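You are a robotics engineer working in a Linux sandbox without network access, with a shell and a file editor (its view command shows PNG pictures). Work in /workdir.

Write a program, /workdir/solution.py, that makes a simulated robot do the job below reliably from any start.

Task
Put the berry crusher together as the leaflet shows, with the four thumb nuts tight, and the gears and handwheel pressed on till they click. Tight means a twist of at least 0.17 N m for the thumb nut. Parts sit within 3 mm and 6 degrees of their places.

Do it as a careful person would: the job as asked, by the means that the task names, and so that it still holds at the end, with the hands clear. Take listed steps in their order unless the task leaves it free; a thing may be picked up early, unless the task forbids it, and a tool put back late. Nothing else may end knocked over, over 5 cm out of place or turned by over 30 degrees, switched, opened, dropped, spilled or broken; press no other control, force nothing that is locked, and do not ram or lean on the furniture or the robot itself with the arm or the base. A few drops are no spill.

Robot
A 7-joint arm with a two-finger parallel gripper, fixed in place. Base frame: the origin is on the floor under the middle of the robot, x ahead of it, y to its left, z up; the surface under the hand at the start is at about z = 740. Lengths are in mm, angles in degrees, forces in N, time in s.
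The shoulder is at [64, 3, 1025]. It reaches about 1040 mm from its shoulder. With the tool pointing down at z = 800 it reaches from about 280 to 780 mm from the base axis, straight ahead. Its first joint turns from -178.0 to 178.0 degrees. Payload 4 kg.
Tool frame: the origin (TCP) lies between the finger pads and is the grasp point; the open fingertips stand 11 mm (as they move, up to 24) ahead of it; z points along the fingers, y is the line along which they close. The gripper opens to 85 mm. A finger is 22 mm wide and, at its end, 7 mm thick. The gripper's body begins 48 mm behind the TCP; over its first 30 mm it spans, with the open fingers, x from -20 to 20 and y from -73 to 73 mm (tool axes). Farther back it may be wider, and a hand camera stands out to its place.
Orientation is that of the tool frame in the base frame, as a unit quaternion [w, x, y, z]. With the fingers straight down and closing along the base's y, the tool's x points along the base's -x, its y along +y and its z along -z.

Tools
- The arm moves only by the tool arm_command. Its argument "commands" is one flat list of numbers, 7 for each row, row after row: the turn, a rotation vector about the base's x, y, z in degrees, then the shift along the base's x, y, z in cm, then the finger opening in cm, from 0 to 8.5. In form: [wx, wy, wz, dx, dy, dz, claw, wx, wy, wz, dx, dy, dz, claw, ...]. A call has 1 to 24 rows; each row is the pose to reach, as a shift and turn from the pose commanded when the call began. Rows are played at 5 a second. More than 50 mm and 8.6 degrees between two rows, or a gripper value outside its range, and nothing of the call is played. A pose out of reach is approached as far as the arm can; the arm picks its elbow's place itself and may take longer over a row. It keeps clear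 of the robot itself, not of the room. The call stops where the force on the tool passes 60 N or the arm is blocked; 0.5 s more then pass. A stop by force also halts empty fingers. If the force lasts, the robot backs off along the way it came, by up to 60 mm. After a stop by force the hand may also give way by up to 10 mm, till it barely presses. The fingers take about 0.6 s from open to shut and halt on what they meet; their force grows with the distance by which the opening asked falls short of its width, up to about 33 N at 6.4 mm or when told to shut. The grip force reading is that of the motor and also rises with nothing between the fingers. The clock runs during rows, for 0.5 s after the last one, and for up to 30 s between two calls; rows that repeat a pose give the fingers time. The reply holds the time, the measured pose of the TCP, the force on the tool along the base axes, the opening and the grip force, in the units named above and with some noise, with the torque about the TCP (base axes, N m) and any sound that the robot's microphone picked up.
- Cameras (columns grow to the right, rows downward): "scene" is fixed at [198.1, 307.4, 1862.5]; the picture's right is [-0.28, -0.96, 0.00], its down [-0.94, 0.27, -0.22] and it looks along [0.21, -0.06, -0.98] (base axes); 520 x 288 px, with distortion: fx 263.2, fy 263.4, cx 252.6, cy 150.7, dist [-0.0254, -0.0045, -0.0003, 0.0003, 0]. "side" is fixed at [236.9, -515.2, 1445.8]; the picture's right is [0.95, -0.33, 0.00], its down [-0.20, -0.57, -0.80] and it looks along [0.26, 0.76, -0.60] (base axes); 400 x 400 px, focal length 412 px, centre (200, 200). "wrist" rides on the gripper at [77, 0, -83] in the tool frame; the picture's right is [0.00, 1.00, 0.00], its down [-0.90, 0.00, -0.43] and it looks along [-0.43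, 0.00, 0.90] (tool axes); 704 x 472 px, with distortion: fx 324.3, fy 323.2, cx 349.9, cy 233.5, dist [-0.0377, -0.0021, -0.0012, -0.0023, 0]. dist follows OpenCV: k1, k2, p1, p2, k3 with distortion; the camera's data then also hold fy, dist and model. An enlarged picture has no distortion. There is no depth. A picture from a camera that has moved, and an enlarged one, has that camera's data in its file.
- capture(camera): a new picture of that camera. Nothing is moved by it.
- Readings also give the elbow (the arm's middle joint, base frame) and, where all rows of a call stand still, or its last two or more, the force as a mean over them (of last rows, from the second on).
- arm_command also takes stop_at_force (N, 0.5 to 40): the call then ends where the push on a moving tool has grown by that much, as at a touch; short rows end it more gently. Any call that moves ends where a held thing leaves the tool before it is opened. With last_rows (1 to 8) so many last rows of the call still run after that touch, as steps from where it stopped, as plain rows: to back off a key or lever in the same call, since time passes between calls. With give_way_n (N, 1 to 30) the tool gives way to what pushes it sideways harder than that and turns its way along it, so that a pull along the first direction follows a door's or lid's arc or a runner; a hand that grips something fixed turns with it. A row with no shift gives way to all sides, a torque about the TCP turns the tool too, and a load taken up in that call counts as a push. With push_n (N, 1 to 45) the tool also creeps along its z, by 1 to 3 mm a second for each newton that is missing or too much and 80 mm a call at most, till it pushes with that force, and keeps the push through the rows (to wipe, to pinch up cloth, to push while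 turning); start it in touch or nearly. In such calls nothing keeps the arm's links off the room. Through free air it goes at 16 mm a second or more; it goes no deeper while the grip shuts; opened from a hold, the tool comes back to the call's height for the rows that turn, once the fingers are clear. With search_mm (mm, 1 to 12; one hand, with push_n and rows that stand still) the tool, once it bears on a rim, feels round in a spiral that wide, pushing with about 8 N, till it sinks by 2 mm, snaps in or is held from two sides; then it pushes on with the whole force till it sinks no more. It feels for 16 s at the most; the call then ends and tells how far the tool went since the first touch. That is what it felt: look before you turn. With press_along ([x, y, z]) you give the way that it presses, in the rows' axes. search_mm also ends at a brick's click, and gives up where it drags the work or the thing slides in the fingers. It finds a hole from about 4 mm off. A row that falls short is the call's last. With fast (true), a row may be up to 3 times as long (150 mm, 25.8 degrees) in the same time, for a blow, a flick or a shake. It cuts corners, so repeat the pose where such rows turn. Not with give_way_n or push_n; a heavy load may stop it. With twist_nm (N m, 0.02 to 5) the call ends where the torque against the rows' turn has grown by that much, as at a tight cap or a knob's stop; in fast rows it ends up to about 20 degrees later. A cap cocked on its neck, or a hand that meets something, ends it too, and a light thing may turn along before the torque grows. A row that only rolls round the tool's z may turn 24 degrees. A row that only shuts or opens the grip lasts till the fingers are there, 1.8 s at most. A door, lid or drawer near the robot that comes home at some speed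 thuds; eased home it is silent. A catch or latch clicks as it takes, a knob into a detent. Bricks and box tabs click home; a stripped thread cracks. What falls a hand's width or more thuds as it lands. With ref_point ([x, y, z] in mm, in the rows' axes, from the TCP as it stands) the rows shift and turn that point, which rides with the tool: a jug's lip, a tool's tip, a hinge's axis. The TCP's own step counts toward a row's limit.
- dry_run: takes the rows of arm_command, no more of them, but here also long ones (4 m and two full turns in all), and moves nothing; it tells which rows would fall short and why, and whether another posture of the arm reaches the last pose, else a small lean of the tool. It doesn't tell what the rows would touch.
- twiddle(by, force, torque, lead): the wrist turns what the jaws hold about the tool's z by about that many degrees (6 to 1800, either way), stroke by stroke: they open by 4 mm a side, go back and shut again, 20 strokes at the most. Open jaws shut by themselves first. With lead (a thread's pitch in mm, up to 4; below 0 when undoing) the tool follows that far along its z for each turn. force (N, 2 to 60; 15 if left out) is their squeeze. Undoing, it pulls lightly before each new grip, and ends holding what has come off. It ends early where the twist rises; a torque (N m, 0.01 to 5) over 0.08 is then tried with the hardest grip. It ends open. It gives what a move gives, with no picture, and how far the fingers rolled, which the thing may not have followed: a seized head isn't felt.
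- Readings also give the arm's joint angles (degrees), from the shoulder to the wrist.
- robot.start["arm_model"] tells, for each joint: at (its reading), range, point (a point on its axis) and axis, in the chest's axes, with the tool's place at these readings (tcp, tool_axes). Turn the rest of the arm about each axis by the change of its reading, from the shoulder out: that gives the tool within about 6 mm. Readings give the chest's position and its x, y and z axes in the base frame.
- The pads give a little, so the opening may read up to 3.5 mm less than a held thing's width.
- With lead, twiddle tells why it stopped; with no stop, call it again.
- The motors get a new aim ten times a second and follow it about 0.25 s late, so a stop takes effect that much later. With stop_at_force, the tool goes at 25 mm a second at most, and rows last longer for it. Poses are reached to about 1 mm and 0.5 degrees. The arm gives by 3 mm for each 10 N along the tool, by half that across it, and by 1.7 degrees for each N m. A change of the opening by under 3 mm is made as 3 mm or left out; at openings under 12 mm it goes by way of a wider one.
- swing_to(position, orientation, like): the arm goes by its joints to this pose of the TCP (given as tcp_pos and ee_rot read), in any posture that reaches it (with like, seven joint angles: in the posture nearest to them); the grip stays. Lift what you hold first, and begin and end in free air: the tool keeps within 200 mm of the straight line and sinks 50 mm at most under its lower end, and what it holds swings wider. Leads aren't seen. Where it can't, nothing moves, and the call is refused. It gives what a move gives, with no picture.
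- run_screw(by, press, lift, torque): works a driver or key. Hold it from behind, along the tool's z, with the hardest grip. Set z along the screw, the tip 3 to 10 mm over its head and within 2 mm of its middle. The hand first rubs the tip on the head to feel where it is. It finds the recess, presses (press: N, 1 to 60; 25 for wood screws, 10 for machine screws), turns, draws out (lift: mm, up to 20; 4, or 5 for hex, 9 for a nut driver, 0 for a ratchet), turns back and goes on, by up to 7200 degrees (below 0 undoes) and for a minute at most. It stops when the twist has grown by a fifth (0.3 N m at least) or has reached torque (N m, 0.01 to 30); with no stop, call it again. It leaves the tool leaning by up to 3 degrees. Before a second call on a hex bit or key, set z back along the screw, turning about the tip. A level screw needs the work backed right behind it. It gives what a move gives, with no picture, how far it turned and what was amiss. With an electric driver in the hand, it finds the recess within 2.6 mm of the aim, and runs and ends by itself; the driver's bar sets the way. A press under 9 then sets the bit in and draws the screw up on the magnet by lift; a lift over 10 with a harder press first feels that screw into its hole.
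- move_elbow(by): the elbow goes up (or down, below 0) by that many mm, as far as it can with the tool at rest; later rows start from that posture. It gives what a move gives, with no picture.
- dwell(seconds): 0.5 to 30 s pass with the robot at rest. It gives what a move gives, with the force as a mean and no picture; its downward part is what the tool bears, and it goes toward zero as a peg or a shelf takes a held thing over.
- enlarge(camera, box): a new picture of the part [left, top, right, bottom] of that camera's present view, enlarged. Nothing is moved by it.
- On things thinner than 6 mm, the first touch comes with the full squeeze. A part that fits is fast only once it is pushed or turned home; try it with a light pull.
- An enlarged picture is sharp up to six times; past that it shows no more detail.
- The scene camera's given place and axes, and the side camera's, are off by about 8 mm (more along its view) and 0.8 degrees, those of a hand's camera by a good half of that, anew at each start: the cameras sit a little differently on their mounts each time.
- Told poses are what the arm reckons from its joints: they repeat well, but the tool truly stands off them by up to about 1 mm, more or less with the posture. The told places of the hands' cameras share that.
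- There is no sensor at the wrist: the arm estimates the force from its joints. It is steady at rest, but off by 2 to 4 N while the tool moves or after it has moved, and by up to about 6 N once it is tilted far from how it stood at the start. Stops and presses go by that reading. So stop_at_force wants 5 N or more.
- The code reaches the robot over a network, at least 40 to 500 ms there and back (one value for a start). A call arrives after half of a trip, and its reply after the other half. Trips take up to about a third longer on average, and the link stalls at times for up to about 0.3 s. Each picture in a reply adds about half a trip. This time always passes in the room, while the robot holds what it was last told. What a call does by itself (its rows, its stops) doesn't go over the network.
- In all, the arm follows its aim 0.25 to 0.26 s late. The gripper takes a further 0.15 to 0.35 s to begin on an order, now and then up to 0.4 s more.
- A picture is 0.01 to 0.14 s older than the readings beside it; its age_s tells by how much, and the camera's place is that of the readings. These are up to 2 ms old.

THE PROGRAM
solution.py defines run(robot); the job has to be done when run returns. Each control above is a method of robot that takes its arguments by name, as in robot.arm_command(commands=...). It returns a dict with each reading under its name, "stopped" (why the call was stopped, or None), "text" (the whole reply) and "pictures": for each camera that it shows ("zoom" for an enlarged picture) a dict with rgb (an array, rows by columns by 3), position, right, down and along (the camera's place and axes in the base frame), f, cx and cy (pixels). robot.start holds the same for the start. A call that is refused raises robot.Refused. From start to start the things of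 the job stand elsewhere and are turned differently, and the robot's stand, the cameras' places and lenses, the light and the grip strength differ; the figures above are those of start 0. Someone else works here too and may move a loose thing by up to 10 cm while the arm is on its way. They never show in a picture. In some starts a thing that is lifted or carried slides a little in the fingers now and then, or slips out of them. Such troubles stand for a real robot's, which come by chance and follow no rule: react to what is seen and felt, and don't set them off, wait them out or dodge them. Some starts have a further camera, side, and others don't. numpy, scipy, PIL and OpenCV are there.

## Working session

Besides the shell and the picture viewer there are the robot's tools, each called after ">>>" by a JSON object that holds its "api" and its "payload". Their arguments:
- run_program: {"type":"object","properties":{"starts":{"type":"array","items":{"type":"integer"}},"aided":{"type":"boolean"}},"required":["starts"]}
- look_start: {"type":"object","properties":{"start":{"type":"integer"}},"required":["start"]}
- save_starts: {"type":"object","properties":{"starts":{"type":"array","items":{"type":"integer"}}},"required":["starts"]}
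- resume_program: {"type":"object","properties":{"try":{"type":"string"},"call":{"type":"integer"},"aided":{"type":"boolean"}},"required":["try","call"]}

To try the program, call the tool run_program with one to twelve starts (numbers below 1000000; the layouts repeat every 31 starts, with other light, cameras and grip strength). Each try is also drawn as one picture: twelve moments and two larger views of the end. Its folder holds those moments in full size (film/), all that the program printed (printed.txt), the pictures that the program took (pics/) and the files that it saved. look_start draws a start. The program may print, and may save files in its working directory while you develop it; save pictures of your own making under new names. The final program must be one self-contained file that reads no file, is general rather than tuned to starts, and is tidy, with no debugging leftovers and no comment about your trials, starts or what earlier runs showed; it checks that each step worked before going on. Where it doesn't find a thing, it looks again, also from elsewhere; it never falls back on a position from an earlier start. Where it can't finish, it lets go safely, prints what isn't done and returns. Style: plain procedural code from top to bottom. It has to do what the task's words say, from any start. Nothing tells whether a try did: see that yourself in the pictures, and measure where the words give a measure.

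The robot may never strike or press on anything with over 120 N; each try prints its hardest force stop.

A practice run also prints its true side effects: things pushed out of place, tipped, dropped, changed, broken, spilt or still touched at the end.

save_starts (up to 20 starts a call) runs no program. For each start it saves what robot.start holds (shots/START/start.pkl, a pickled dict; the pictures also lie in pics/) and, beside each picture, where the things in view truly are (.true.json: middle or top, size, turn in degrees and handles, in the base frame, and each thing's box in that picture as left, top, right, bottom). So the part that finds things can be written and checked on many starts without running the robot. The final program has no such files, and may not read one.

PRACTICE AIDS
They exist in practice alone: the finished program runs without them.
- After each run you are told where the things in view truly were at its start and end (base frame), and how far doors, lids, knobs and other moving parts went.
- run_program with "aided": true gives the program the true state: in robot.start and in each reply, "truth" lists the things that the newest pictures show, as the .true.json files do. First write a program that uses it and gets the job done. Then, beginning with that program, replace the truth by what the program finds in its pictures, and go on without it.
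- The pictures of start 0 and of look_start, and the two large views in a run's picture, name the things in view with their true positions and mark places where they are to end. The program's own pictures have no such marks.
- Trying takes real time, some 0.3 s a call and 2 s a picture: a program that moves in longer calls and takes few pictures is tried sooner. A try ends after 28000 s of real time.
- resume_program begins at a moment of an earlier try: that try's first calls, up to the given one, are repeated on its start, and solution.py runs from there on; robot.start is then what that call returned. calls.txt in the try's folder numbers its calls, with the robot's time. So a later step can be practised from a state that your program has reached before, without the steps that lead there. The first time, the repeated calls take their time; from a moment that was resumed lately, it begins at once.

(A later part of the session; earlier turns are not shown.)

>>> {"api": "run_program", "payload": {"starts": [62,63,64,65,66,67,68,69,70,71]}}

```text
start 62: the program ran to its end; ended at 4857 s after 1412 calls; force stops 0; side effects: none; picture: runs/023_start62/film.png
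truly, at the start (base frame, mm): juice pan middle [533.0, 604.0, 760.0], turned -42.0 degrees; bronze bearing middle [369.0, 552.0, 753.0], turned 73.0 degrees; bronze bearing middle [358.0, 471.0, 753.0], turned -113.0 degrees; bronze bearing middle [302.0, 331.0, 753.0], turned 164.0 degrees; bronze bearing middle [246.0, 504.0, 753.0], turned 152.0 degrees; splash guard middle [114.0, 387.0, 764.0], turned -16.0 degrees; clamp bar middle [410.0, 116.0, 751.0], turned 47.0 degrees; splash guard middle [127.0, 431.0, 764.0], turned -16.0 degrees; clamp bar middle [438.0, 180.0, 751.0], turned -125.0 degrees; red roller middle [580.0, 13.0, 759.0], turned 34.0 degrees; blue roller middle [614.0, 126.0, 759.0], turned 40.0 degrees; hopper middle [335.0, 693.0, 784.0], turned -117.0 degrees; thumb nut middle [467.0, 21.0, 750.0], turned 47.0 degrees; thumb nut middle [288.0, 214.0, 750.0], turned 48.0 degrees; thumb nut middle [694.0, -99.0, 750.0], turned -7.0 degrees; thumb nut middle [558.0, -82.0, 750.0], turned -92.0 degrees
truly, at the end (base frame, mm): juice pan middle [488.0, 318.0, 765.0], turned 136.0 degrees; bronze bearing middle [521.0, 256.0, 823.0], turned -45.0 degrees; bronze bearing middle [424.0, 351.0, 823.0], turned 135.0 degrees; bronze bearing middle [551.0, 286.0, 823.0], turned 135.0 degrees; bronze bearing middle [455.0, 382.0, 823.0], turned 135.0 degrees; splash guard middle [454.0, 285.0, 816.0], turned 135.0 degrees; clamp bar middle [441.0, 367.0, 848.0], turned -45.0 degrees; splash guard middle [521.0, 351.0, 816.0], turned 135.0 degrees; clamp bar middle [537.0, 271.0, 848.0], turned 135.0 degrees; red roller middle [487.0, 289.0, 829.0], turned 45.0 degrees; blue roller middle [511.0, 326.0, 829.0], turned -135.0 degrees; hopper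 middle [685.0, 448.0, 824.0], turned 25.0 degrees; thumb nut middle [577.0, 311.0, 868.0], turned 62.0 degrees; thumb nut middle [495.0, 229.0, 868.0], turned 106.0 degrees; thumb nut middle [481.0, 407.0, 868.0], turned 4.0 degrees; thumb nut middle [399.0, 325.0, 868.0], turned -82.0 degrees
failed wheel the hand did not get through (out of reach)
failed hopper a hopper was not found
Stopped: a hopper was not found. Not fitted: hopper

start 63: the program ran to its end; ended at 607 s after 325 calls; force stops 0; side effects: none; picture: runs/023_start63/film.png
truly, at the start (base frame, mm): juice pan middle [442.0, 538.0, 760.0], turned -60.0 degrees; bronze bearing middle [459.0, 62.0, 753.0], turned -21.0 degrees; bronze bearing middle [304.0, 463.0, 753.0], turned -118.0 degrees; bronze bearing middle [176.0, 547.0, 753.0], turned 47.0 degrees; bronze bearing middle [271.0, 351.0, 753.0], turned 164.0 degrees; splash guard middle [140.0, 428.0, 764.0], turned -50.0 degrees; clamp bar middle [335.0, 212.0, 751.0], turned 33.0 degrees; splash guard middle [175.0, 457.0, 764.0], turned -50.0 degrees; clamp bar middle [426.0, 211.0, 751.0], turned 54.0 degrees; red roller middle [578.0, 64.0, 759.0], turned 51.0 degrees; blue roller middle [630.0, 105.0, 759.0], turned 46.0 degrees; hopper middle [273.0, 629.0, 784.0], turned 55.0 degrees; thumb nut middle [208.0, 309.0, 750.0], turned -62.0 degrees; thumb nut middle [431.0, 116.0, 750.0], turned -31.0 degrees; thumb nut middle [698.0, 249.0, 750.0], turned 107.0 degrees; thumb nut middle [860.0, 77.0, 750.0], turned -67.0 degrees
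truly, at the end (base frame, mm): juice pan middle [488.0, 318.0, 765.0], turned 135.0 degrees; bronze bearing middle [456.0, 382.0, 823.0], turned 135.0 degrees; bronze bearing middle [425.0, 351.0, 823.0], turned 135.0 degrees; bronze bearing middle [521.0, 255.0, 823.0], turned -45.0 degrees; bronze bearing middle [552.0, 286.0, 823.0], turned 135.0 degrees; splash guard middle [140.0, 428.0, 764.0], turned -50.0 degrees; clamp bar middle [335.0, 212.0, 751.0], turned 33.0 degrees; splash guard middle [175.0, 457.0, 764.0], turned -50.0 degrees; clamp bar middle [426.0, 211.0, 751.0], turned 54.0 degrees; red roller middle [578.0, 64.0, 759.0], turned 51.0 degrees; blue roller middle [512.0, 326.0, 829.0], turned -135.0 degrees; hopper middle [273.0, 629.0, 784.0], turned 55.0 degrees; thumb nut middle [208.0, 309.0, 750.0], turned -62.0 degrees; thumb nut middle [431.0, 116.0, 750.0], turned -31.0 degrees; thumb nut middle [698.0, 249.0, 750.0], turned 107.0 degrees; thumb nut middle [860.0, 77.0, 750.0], turned -67.0 degrees
failed blue roller a blue roller was not found
Stopped: a blue roller was not found. Not fitted: blue roller, red roller, guard, guard, bar, bar, nut, nut, nut, nut, blue gear, red gear, wheel, hopper

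start 64: the program ran to its end; ended at 5205 s after 1551 calls; force stops 0; side effects: none; picture: runs/023_start64/film.png
truly, at the start (base frame, mm): juice pan middle [401.0, 425.0, 760.0], turned -34.0 degrees; bronze bearing middle [304.0, 296.0, 753.0], turned -154.0 degrees; bronze bearing middle [134.0, 345.0, 753.0], turned -101.0 degrees; bronze bearing middle [382.0, 99.0, 753.0], turned 117.0 degrees; bronze bearing middle [619.0, 532.0, 753.0], turned -164.0 degrees; splash guard middle [206.0, 400.0, 764.0], turned -7.0 degrees; clamp bar middle [392.0, 152.0, 751.0], turned 45.0 degrees; splash guard middle [212.0, 446.0, 764.0], turned -7.0 degrees; clamp bar middle [622.0, 396.0, 751.0], turned 17.0 degrees; red roller middle [584.0, 37.0, 759.0], turned 34.0 degrees; blue roller middle [665.0, 82.0, 759.0], turned 45.0 degrees; hopper middle [242.0, 660.0, 784.0], turned -133.0 degrees; thumb nut middle [396.0, 246.0, 750.0], turned -31.0 degrees; thumb nut middle [633.0, 204.0, 750.0], turned -107.0 degrees; thumb nut middle [543.0, -70.0, 750.0], turned -115.0 degrees; thumb nut middle [708.0, -45.0, 750.0], turned 166.0 degrees
truly, at the end (base frame, mm): juice pan middle [523.0, 283.0, 765.0], turned 135.0 degrees; bronze bearing middle [460.0, 317.0, 823.0], turned 135.0 degrees; bronze bearing middle [490.0, 347.0, 823.0], turned 135.0 degrees; bronze bearing middle [586.0, 250.0, 823.0], turned 135.0 degrees; bronze bearing middle [556.0, 220.0, 823.0], turned -45.0 degrees; splash guard middle [490.0, 250.0, 816.0], turned -45.0 degrees; clamp bar middle [475.0, 332.0, 848.0], turned -46.0 degrees; splash guard middle [556.0, 317.0, 816.0], turned 135.0 degrees; clamp bar middle [571.0, 235.0, 848.0], turned -45.0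 degrees; red roller middle [522.0, 254.0, 829.0], turned 45.0 degrees; blue roller middle [545.0, 291.0, 829.0], turned -135.0 degrees; hopper middle [353.0, 560.0, 815.0], turned 78.0 degrees; thumb nut middle [612.0, 276.0, 868.0], turned -103.0 degrees; thumb nut middle [530.0, 194.0, 868.0], turned -93.0 degrees; thumb nut middle [434.0, 290.0, 868.0], turned -101.0 degrees; thumb nut middle [516.0, 372.0, 868.0], turned 179.0 degrees
failed hopper the hopper cannot be reached
Stopped: the hopper cannot be reached. Not fitted: hopper

start 65: the program ran to its end; ended at 654 s after 344 calls; force stops 0; side effects: none; picture: runs/023_start65/film.png
truly, at the start (base frame, mm): juice pan middle [403.0, 633.0, 760.0], turned 54.0 degrees; bronze bearing middle [379.0, 269.0, 753.0], turned -109.0 degrees; bronze bearing middle [380.0, 509.0, 753.0], turned 4.0 degrees; bronze bearing middle [260.0, 381.0, 753.0], turned 40.0 degrees; bronze bearing middle [362.0, 148.0, 753.0], turned 35.0 degrees; splash guard middle [86.0, 453.0, 764.0], turned -58.0 degrees; clamp bar middle [270.0, 244.0, 751.0], turned 47.0 degrees; splash guard middle [125.0, 477.0, 764.0], turned -58.0 degrees; clamp bar middle [527.0, 485.0, 751.0], turned -145.0 degrees; red roller middle [545.0, 45.0, 759.0], turned 50.0 degrees; blue roller middle [587.0, 127.0, 759.0], turned 38.0 degrees; hopper middle [160.0, 668.0, 784.0], turned 107.0 degrees; thumb nut middle [705.0, 189.0, 750.0], turned 39.0 degrees; thumb nut middle [621.0, 322.0, 750.0], turned 2.0 degrees; thumb nut middle [397.0, 192.0, 750.0], turned -32.0 degrees; thumb nut middle [475.0, 27.0, 750.0], turned -101.0 degrees
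truly, at the end (base frame, mm): juice pan middle [452.0, 355.0, 765.0], turned -45.0 degrees; bronze bearing middle [485.0, 290.0, 823.0], turned 135.0 degrees; bronze bearing middle [419.0, 417.0, 823.0], turned -45.0 degrees; bronze bearing middle [389.0, 386.0, 823.0], turned -45.0 degrees; bronze bearing middle [516.0, 321.0, 823.0], turned 135.0 degrees; splash guard middle [326.0, 460.0, 760.0], turned -168.0 degrees; clamp bar middle [270.0, 244.0, 751.0], turned 47.0 degrees; splash guard middle [125.0, 477.0, 764.0], turned -58.0 degrees; clamp bar middle [527.0, 485.0, 751.0], turned -145.0 degrees; red roller middle [452.0, 323.0, 830.0], turned -135.0 degrees; blue roller middle [475.0, 361.0, 830.0], turned -135.0 degrees; hopper middle [160.0, 668.0, 784.0], turned 107.0 degrees; thumb nut middle [705.0, 189.0, 750.0], turned 39.0 degrees; thumb nut middle [621.0, 322.0, 750.0], turned 2.0 degrees; thumb nut middle [397.0, 192.0, 750.0], turned -32.0 degrees; thumb nut middle [475.0, 27.0, 750.0], turned -101.0 degrees
failed guard the hand did not get through (out of reach)
Stopped: the hand did not get through (out of reach). Not fitted: guard, guard, bar, bar, nut, nut, nut, nut, blue gear, red gear, wheel, hopper

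start 66: the program ran to its end; ended at 3567 s after 1234 calls; force stops 0; side effects: none; picture: runs/023_start66/film.png
truly, at the start (base frame, mm): juice pan middle [494.0, 509.0, 760.0], turned 164.0 degrees; bronze bearing middle [71.0, 430.0, 753.0], turned -122.0 degrees; bronze bearing middle [351.0, 425.0, 753.0], turned -166.0 degrees; bronze bearing middle [350.0, 125.0, 753.0], turned -109.0 degrees; bronze bearing middle [105.0, 390.0, 753.0], turned -39.0 degrees; splash guard middle [281.0, 349.0, 764.0], turned -61.0 degrees; clamp bar middle [411.0, 132.0, 751.0], turned 46.0 degrees; splash guard middle [321.0, 371.0, 764.0], turned -61.0 degrees; clamp bar middle [449.0, 188.0, 751.0], turned 65.0 degrees; red roller middle [625.0, -26.0, 759.0], turned 30.0 degrees; blue roller middle [664.0, 63.0, 759.0], turned 50.0 degrees; hopper middle [300.0, 634.0, 784.0], turned -98.0 degrees; thumb nut middle [549.0, 138.0, 750.0], turned -173.0 degrees; thumb nut middle [513.0, -58.0, 750.0], turned 115.0 degrees; thumb nut middle [338.0, 244.0, 750.0], turned -26.0 degrees; thumb nut middle [625.0, -162.0, 750.0], turned 141.0 degrees
truly, at the end (base frame, mm): juice pan middle [523.0, 283.0, 765.0], turned -45.0 degrees; bronze bearing middle [490.0, 346.0, 823.0], turned 135.0 degrees; bronze bearing middle [556.0, 219.0, 823.0], turned -45.0 degrees; bronze bearing middle [586.0, 250.0, 823.0], turned 135.0 degrees; bronze bearing middle [460.0, 316.0, 823.0], turned -45.0 degrees; splash guard middle [557.0, 316.0, 816.0], turned 135.0 degrees; clamp bar middle [475.0, 331.0, 848.0], turned -44.0 degrees; splash guard middle [490.0, 249.0, 816.0], turned -45.0 degrees; clamp bar middle [571.0, 235.0, 848.0], turned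 134.0 degrees; red roller middle [522.0, 253.0, 829.0], turned 45.0 degrees; blue roller middle [545.0, 291.0, 829.0], turned -135.0 degrees; hopper middle [626.0, 444.0, 815.0], turned -9.0 degrees; thumb nut middle [530.0, 194.0, 868.0], turned 156.0 degrees; thumb nut middle [612.0, 276.0, 868.0], turned 122.0 degrees; thumb nut middle [516.0, 372.0, 868.0], turned -68.0 degrees; thumb nut middle [434.0, 290.0, 868.0], turned 153.0 degrees
failed wheel the hand did not get through (out of reach)
failed hopper the hopper cannot be brought upright
Stopped: the hopper cannot be brought upright. Not fitted: hopper

start 67: the program ran to its end; ended at 897 s after 224 calls; force stops 0; side effects: none; picture: runs/023_start67/film.png
truly, at the start (base frame, mm): juice pan middle [322.0, 496.0, 760.0], turned -55.0 degrees; bronze bearing middle [442.0, 182.0, 753.0], turned -159.0 degrees; bronze bearing middle [226.0, 365.0, 753.0], turned 29.0 degrees; bronze bearing middle [248.0, 302.0, 753.0], turned 8.0 degrees; bronze bearing middle [449.0, 575.0, 753.0], turned -137.0 degrees; splash guard middle [155.0, 431.0, 764.0], turned -37.0 degrees; clamp bar middle [299.0, 197.0, 751.0], turned 52.0 degrees; splash guard middle [183.0, 467.0, 764.0], turned -37.0 degrees; clamp bar middle [366.0, 281.0, 751.0], turned 43.0 degrees; red roller middle [580.0, 64.0, 759.0], turned 48.0 degrees; blue roller middle [603.0, 137.0, 759.0], turned 47.0 degrees; hopper middle [195.0, 667.0, 784.0], turned 12.0 degrees; thumb nut middle [608.0, 313.0, 750.0], turned 3.0 degrees; thumb nut middle [501.0, 58.0, 750.0], turned 94.0 degrees; thumb nut middle [554.0, 268.0, 750.0], turned -60.0 degrees; thumb nut middle [450.0, 36.0, 750.0], turned -15.0 degrees
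truly, at the end (base frame, mm): juice pan middle [495.0, 398.0, 814.0], turned -135.0 degrees; bronze bearing middle [442.0, 182.0, 753.0], turned -159.0 degrees; bronze bearing middle [226.0, 365.0, 753.0], turned 29.0 degrees; bronze bearing middle [248.0, 302.0, 753.0], turned 8.0 degrees; bronze bearing middle [449.0, 575.0, 753.0], turned -137.0 degrees; splash guard middle [155.0, 431.0, 764.0], turned -37.0 degrees; clamp bar middle [299.0, 197.0, 751.0], turned 52.0 degrees; splash guard middle [183.0, 467.0, 764.0], turned -37.0 degrees; clamp bar middle [366.0, 281.0, 751.0], turned 43.0 degrees; red roller middle [580.0, 64.0, 759.0], turned 48.0 degrees; blue roller middle [603.0, 137.0, 759.0], turned 47.0 degrees; hopper middle [195.0, 667.0, 784.0], turned 12.0 degrees; thumb nut middle [608.0, 313.0, 750.0], turned 3.0 degrees; thumb nut middle [501.0, 58.0, 750.0], turned 94.0 degrees; thumb nut middle [554.0, 268.0, 750.0], turned -60.0 degrees; thumb nut middle [450.0, 36.0, 750.0], turned -15.0 degrees
failed pan a pan was not found
Stopped: a pan was not found. Not fitted: pan, bearing, bearing, bearing, bearing, blue roller, red roller, guard, guard, bar, bar, nut, nut, nut, nut, blue gear, red gear, wheel, hopper

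start 68: the program ran to its end; ended at 4591 s after 1478 calls; force stops 0; side effects: none; picture: runs/023_start68/film.png
truly, at the start (base frame, mm): juice pan middle [746.0, 258.0, 760.0], turned -11.0 degrees; bronze bearing middle [689.0, 404.0, 753.0], turned 11.0 degrees; bronze bearing middle [439.0, 191.0, 753.0], turned 119.0 degrees; bronze bearing middle [600.0, 447.0, 753.0], turned -138.0 degrees; bronze bearing middle [596.0, 370.0, 753.0], turned -72.0 degrees; splash guard middle [366.0, 561.0, 764.0], turned -63.0 degrees; clamp bar middle [436.0, 425.0, 751.0], turned -77.0 degrees; splash guard middle [407.0, 582.0, 764.0], turned -63.0 degrees; clamp bar middle [363.0, 33.0, 751.0], turned 164.0 degrees; red roller middle [445.0, -64.0, 759.0], turned -4.0 degrees; blue roller middle [526.0, -32.0, 759.0], turned 0.0 degrees; hopper middle [694.0, 654.0, 784.0], turned -56.0 degrees; thumb nut middle [628.0, -205.0, 750.0], turned -117.0 degrees; thumb nut middle [369.0, 284.0, 750.0], turned 151.0 degrees; thumb nut middle [479.0, 107.0, 750.0], turned -31.0 degrees; thumb nut middle [423.0, 288.0, 750.0], turned -24.0 degrees
truly, at the end (base frame, mm): juice pan middle [571.0, 229.0, 765.0], turned 90.0 degrees; bronze bearing middle [592.0, 162.0, 823.0], turned 90.0 degrees; bronze bearing middle [592.0, 298.0, 823.0], turned 90.0 degrees; bronze bearing middle [549.0, 298.0, 823.0], turned 90.0 degrees; bronze bearing middle [549.0, 162.0, 823.0], turned 90.0 degrees; splash guard middle [523.0, 230.0, 816.0], turned 90.0 degrees; clamp bar middle [571.0, 298.0, 848.0], turned 90.0 degrees; splash guard middle [617.0, 231.0, 816.0], turned 90.0 degrees; clamp bar middle [570.0, 161.0, 848.0], turned 90.0 degrees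; red roller middle [549.0, 210.0, 829.0], turned 0.0 degrees; blue roller middle [592.0, 220.0, 829.0], turned 0.0 degrees; hopper middle [571.0, 231.0, 897.0], turned -90.0 degrees; thumb nut middle [628.0, 298.0, 868.0], turned -145.0 degrees; thumb nut middle [512.0, 298.0, 868.0], turned 121.0 degrees; thumb nut middle [512.0, 162.0, 868.0], turned -168.0 degrees; thumb nut middle [628.0, 162.0, 868.0], turned -100.0 degrees
failed wheel the hand did not get through (out of reach)
failed hopper a hopper was not found
Stopped: a hopper was not found. Not fitted: hopper

start 69: the program ran to its end; ended at 4560 s after 1456 calls; force stops 0; side effects: none; picture: runs/023_start69/film.png
truly, at the start (base frame, mm): juice pan middle [764.0, 333.0, 760.0], turned 76.0 degrees; bronze bearing middle [503.0, 307.0, 753.0], turned -43.0 degrees; bronze bearing middle [399.0, 512.0, 753.0], turned -25.0 degrees; bronze bearing middle [477.0, 48.0, 753.0], turned 62.0 degrees; bronze bearing middle [397.0, 422.0, 753.0], turned -174.0 degrees; splash guard middle [471.0, 455.0, 764.0], turned -117.0 degrees; clamp bar middle [434.0, 173.0, 751.0], turned 0.0 degrees; splash guard middle [512.0, 435.0, 764.0], turned -117.0 degrees; clamp bar middle [504.0, 195.0, 751.0], turned -15.0 degrees; red roller middle [500.0, -88.0, 759.0], turned -2.0 degrees; blue roller middle [570.0, -78.0, 759.0], turned 5.0 degrees; hopper middle [684.0, 507.0, 784.0], turned -173.0 degrees; thumb nut middle [369.0, 246.0, 750.0], turned 146.0 degrees; thumb nut middle [422.0, -82.0, 750.0], turned 65.0 degrees; thumb nut middle [399.0, 312.0, 750.0], turned 10.0 degrees; thumb nut middle [419.0, 10.0, 750.0], turned -127.0 degrees
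truly, at the end (base frame, mm): juice pan middle [620.0, 180.0, 765.0], turned -90.0 degrees; bronze bearing middle [598.0, 112.0, 823.0], turned -90.0 degrees; bronze bearing middle [599.0, 248.0, 823.0], turned -90.0 degrees; bronze bearing middle [642.0, 248.0, 823.0], turned 90.0 degrees; bronze bearing middle [642.0, 112.0, 823.0], turned 90.0 degrees; splash guard middle [667.0, 179.0, 816.0], turned 90.0 degrees; clamp bar middle [621.0, 248.0, 848.0], turned -90.0 degrees; splash guard middle [573.0, 181.0, 816.0], turned -90.0 degrees; clamp bar middle [620.0, 112.0, 848.0], turned -90.0 degrees; red roller middle [599.0, 160.0, 829.0], turned 0.0 degrees; blue roller middle [641.0, 170.0, 829.0], turned -180.0 degrees; hopper middle [621.0, 181.0, 897.0], turned 90.0 degrees; thumb nut middle [678.0, 112.0, 868.0], turned 110.0 degrees; thumb nut middle [562.0, 248.0, 868.0], turned 23.0 degrees; thumb nut middle [562.0, 112.0, 868.0], turned -21.0 degrees; thumb nut middle [678.0, 248.0, 868.0], turned -164.0 degrees
failed wheel the hand did not get through (out of reach)
failed hopper a hopper was not found
Stopped: a hopper was not found. Not fitted: hopper

start 70: the program ran to its end; ended at 889 s after 374 calls; force stops 0; side effects: none; picture: runs/023_start70/film.png
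truly, at the start (base frame, mm): juice pan middle [633.0, 508.0, 760.0], turned -51.0 degrees; bronze bearing middle [272.0, 208.0, 753.0], turned 102.0 degrees; bronze bearing middle [197.0, 320.0, 753.0], turned 10.0 degrees; bronze bearing middle [299.0, 393.0, 753.0], turned -151.0 degrees; bronze bearing middle [434.0, 99.0, 753.0], turned 46.0 degrees; splash guard middle [156.0, 436.0, 764.0], turned -24.0 degrees; clamp bar middle [345.0, 213.0, 751.0], turned 49.0 degrees; splash guard middle [174.0, 478.0, 764.0], turned -24.0 degrees; clamp bar middle [389.0, 256.0, 751.0], turned 41.0 degrees; red roller middle [538.0, 96.0, 759.0], turned 37.0 degrees; blue roller middle [613.0, 130.0, 759.0], turned 46.0 degrees; hopper middle [261.0, 600.0, 784.0], turned -100.0 degrees; thumb nut middle [491.0, 29.0, 750.0], turned -56.0 degrees; thumb nut middle [637.0, -133.0, 750.0], turned 57.0 degrees; thumb nut middle [688.0, 134.0, 750.0], turned 123.0 degrees; thumb nut middle [534.0, -10.0, 750.0], turned -30.0 degrees
truly, at the end (base frame, mm): juice pan middle [488.0, 318.0, 765.0], turned 135.0 degrees; bronze bearing middle [521.0, 255.0, 823.0], turned 135.0 degrees; bronze bearing middle [551.0, 285.0, 823.0], turned -45.0 degrees; bronze bearing middle [425.0, 351.0, 823.0], turned 135.0 degrees; bronze bearing middle [455.0, 382.0, 823.0], turned -45.0 degrees; splash guard middle [156.0, 436.0, 764.0], turned -24.0 degrees; clamp bar middle [345.0, 213.0, 751.0], turned 49.0 degrees; splash guard middle [174.0, 478.0, 764.0], turned -24.0 degrees; clamp bar middle [389.0, 256.0, 751.0], turned 41.0 degrees; red roller middle [488.0, 288.0, 829.0], turned -135.0 degrees; blue roller middle [512.0, 325.0, 829.0], turned 45.0 degrees; hopper middle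 [261.0, 600.0, 784.0], turned -100.0 degrees; thumb nut middle [491.0, 29.0, 750.0], turned -56.0 degrees; thumb nut middle [637.0, -133.0, 750.0], turned 57.0 degrees; thumb nut middle [688.0, 134.0, 750.0], turned 123.0 degrees; thumb nut middle [534.0, -10.0, 750.0], turned -30.0 degrees
failed red roller a red roller was not found
Stopped: a red roller was not found. Not fitted: red roller, guard, guard, bar, bar, nut, nut, nut, nut, blue gear, red gear, wheel, hopper

start 71: the program ran to its end; ended at 4222 s after 1174 calls; force stops 0; side effects: none; picture: runs/023_start71/film.png
truly, at the start (base frame, mm): juice pan middle [617.0, 529.0, 760.0], turned -52.0 degrees; bronze bearing middle [278.0, 434.0, 753.0], turned -144.0 degrees; bronze bearing middle [344.0, 156.0, 753.0], turned 126.0 degrees; bronze bearing middle [351.0, 387.0, 753.0], turned 24.0 degrees; bronze bearing middle [379.0, 235.0, 753.0], turned 86.0 degrees; splash guard middle [156.0, 515.0, 764.0], turned -80.0 degrees; clamp bar middle [252.0, 312.0, 751.0], turned -113.0 degrees; splash guard middle [201.0, 523.0, 764.0], turned -80.0 degrees; clamp bar middle [443.0, 22.0, 751.0], turned 50.0 degrees; red roller middle [576.0, 64.0, 759.0], turned 53.0 degrees; blue roller middle [605.0, 143.0, 759.0], turned 51.0 degrees; hopper middle [271.0, 683.0, 784.0], turned -126.0 degrees; thumb nut middle [440.0, 167.0, 750.0], turned -53.0 degrees; thumb nut middle [607.0, -118.0, 750.0], turned -125.0 degrees; thumb nut middle [597.0, -37.0, 750.0], turned 135.0 degrees; thumb nut middle [539.0, 0.0, 750.0], turned 86.0 degrees
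truly, at the end (base frame, mm): juice pan middle [488.0, 318.0, 765.0], turned -45.0 degrees; bronze bearing middle [424.0, 351.0, 823.0], turned 135.0 degrees; bronze bearing middle [521.0, 255.0, 823.0], turned 135.0 degrees; bronze bearing middle [551.0, 286.0, 823.0], turned -45.0 degrees; bronze bearing middle [455.0, 382.0, 823.0], turned -45.0 degrees; splash guard middle [454.0, 285.0, 816.0], turned 135.0 degrees; clamp bar middle [440.0, 367.0, 848.0], turned 134.0 degrees; splash guard middle [521.0, 351.0, 816.0], turned 135.0 degrees; clamp bar middle [536.0, 270.0, 848.0], turned -45.0 degrees; red roller middle [487.0, 289.0, 829.0], turned 45.0 degrees; blue roller middle [510.0, 327.0, 830.0], turned -135.0 degrees; hopper middle [457.0, 422.0, 856.0], turned -163.0 degrees; thumb nut middle [577.0, 311.0, 868.0], turned -36.0 degrees; thumb nut middle [481.0, 407.0, 868.0], turned -116.0 degrees; thumb nut middle [399.0, 325.0, 868.0], turned 145.0 degrees; thumb nut middle [495.0, 229.0, 868.0], turned 99.0 degrees
failed hopper a hopper was not found
Stopped: a hopper was not found. Not fitted: hopper
```

```bash
cd /workdir; ls; ls dev src; wc -l src/*; cat dev/build.sh
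```

```text
__pycache__
dev
pics
runs
shots
solution.py
src
start0
dev:
b1.py
ba0.py
base0.py
build.sh
crop.py
d1.py
d2.py
d3.py
d4.py
debug.py
eng.py
g1.py
kin0.py
l1.py
l2.py
l3.py
m_frame.py
m_frame2.py
m_gear.py
m_grip.py
m_leaf.py
m_pan.py
m_parts.py
m_parts2.py
m_parts3.py
m_tip.py
meas.py
mont.py
p1.py
p2.py
p3.py
p4.py
p5.py
r1.py
r2.py
raw.py
resume.sh
story.py
sum.sh
sum2.sh
t1.py
t2.py
t3.py
t3b.py
t4.py
t5.py
t6.py
t_survey.py
w1.py

src:
10_geom.py
20_solids.py
30_vision.py
40_parts.py
50_motion.py
60_find.py
65_detect.py
67_lost.py
70_plan.py
75_handle.py
80_steps.py
90_run.py
   83 src/10_geom.py
  103 src/20_solids.py
  201 src/30_vision.py
  149 src/40_parts.py
  178 src/50_motion.py
  190 src/60_find.py
  178 src/65_detect.py
  178 src/67_lost.py
  299 src/70_plan.py
  183 src/75_handle.py
  252 src/80_steps.py
   28 src/90_run.py
 2022 total
#!/bin/bash
# build.sh main.py : dev build with the debug layer ; build.sh final
cd /workdir
if [ "$1" = final ]; then python3 dev/strip.py > solution.py; else cat src/*.py dev/debug.py "$@" > solution.py; fi
python3 -m py_compile solution.py
```

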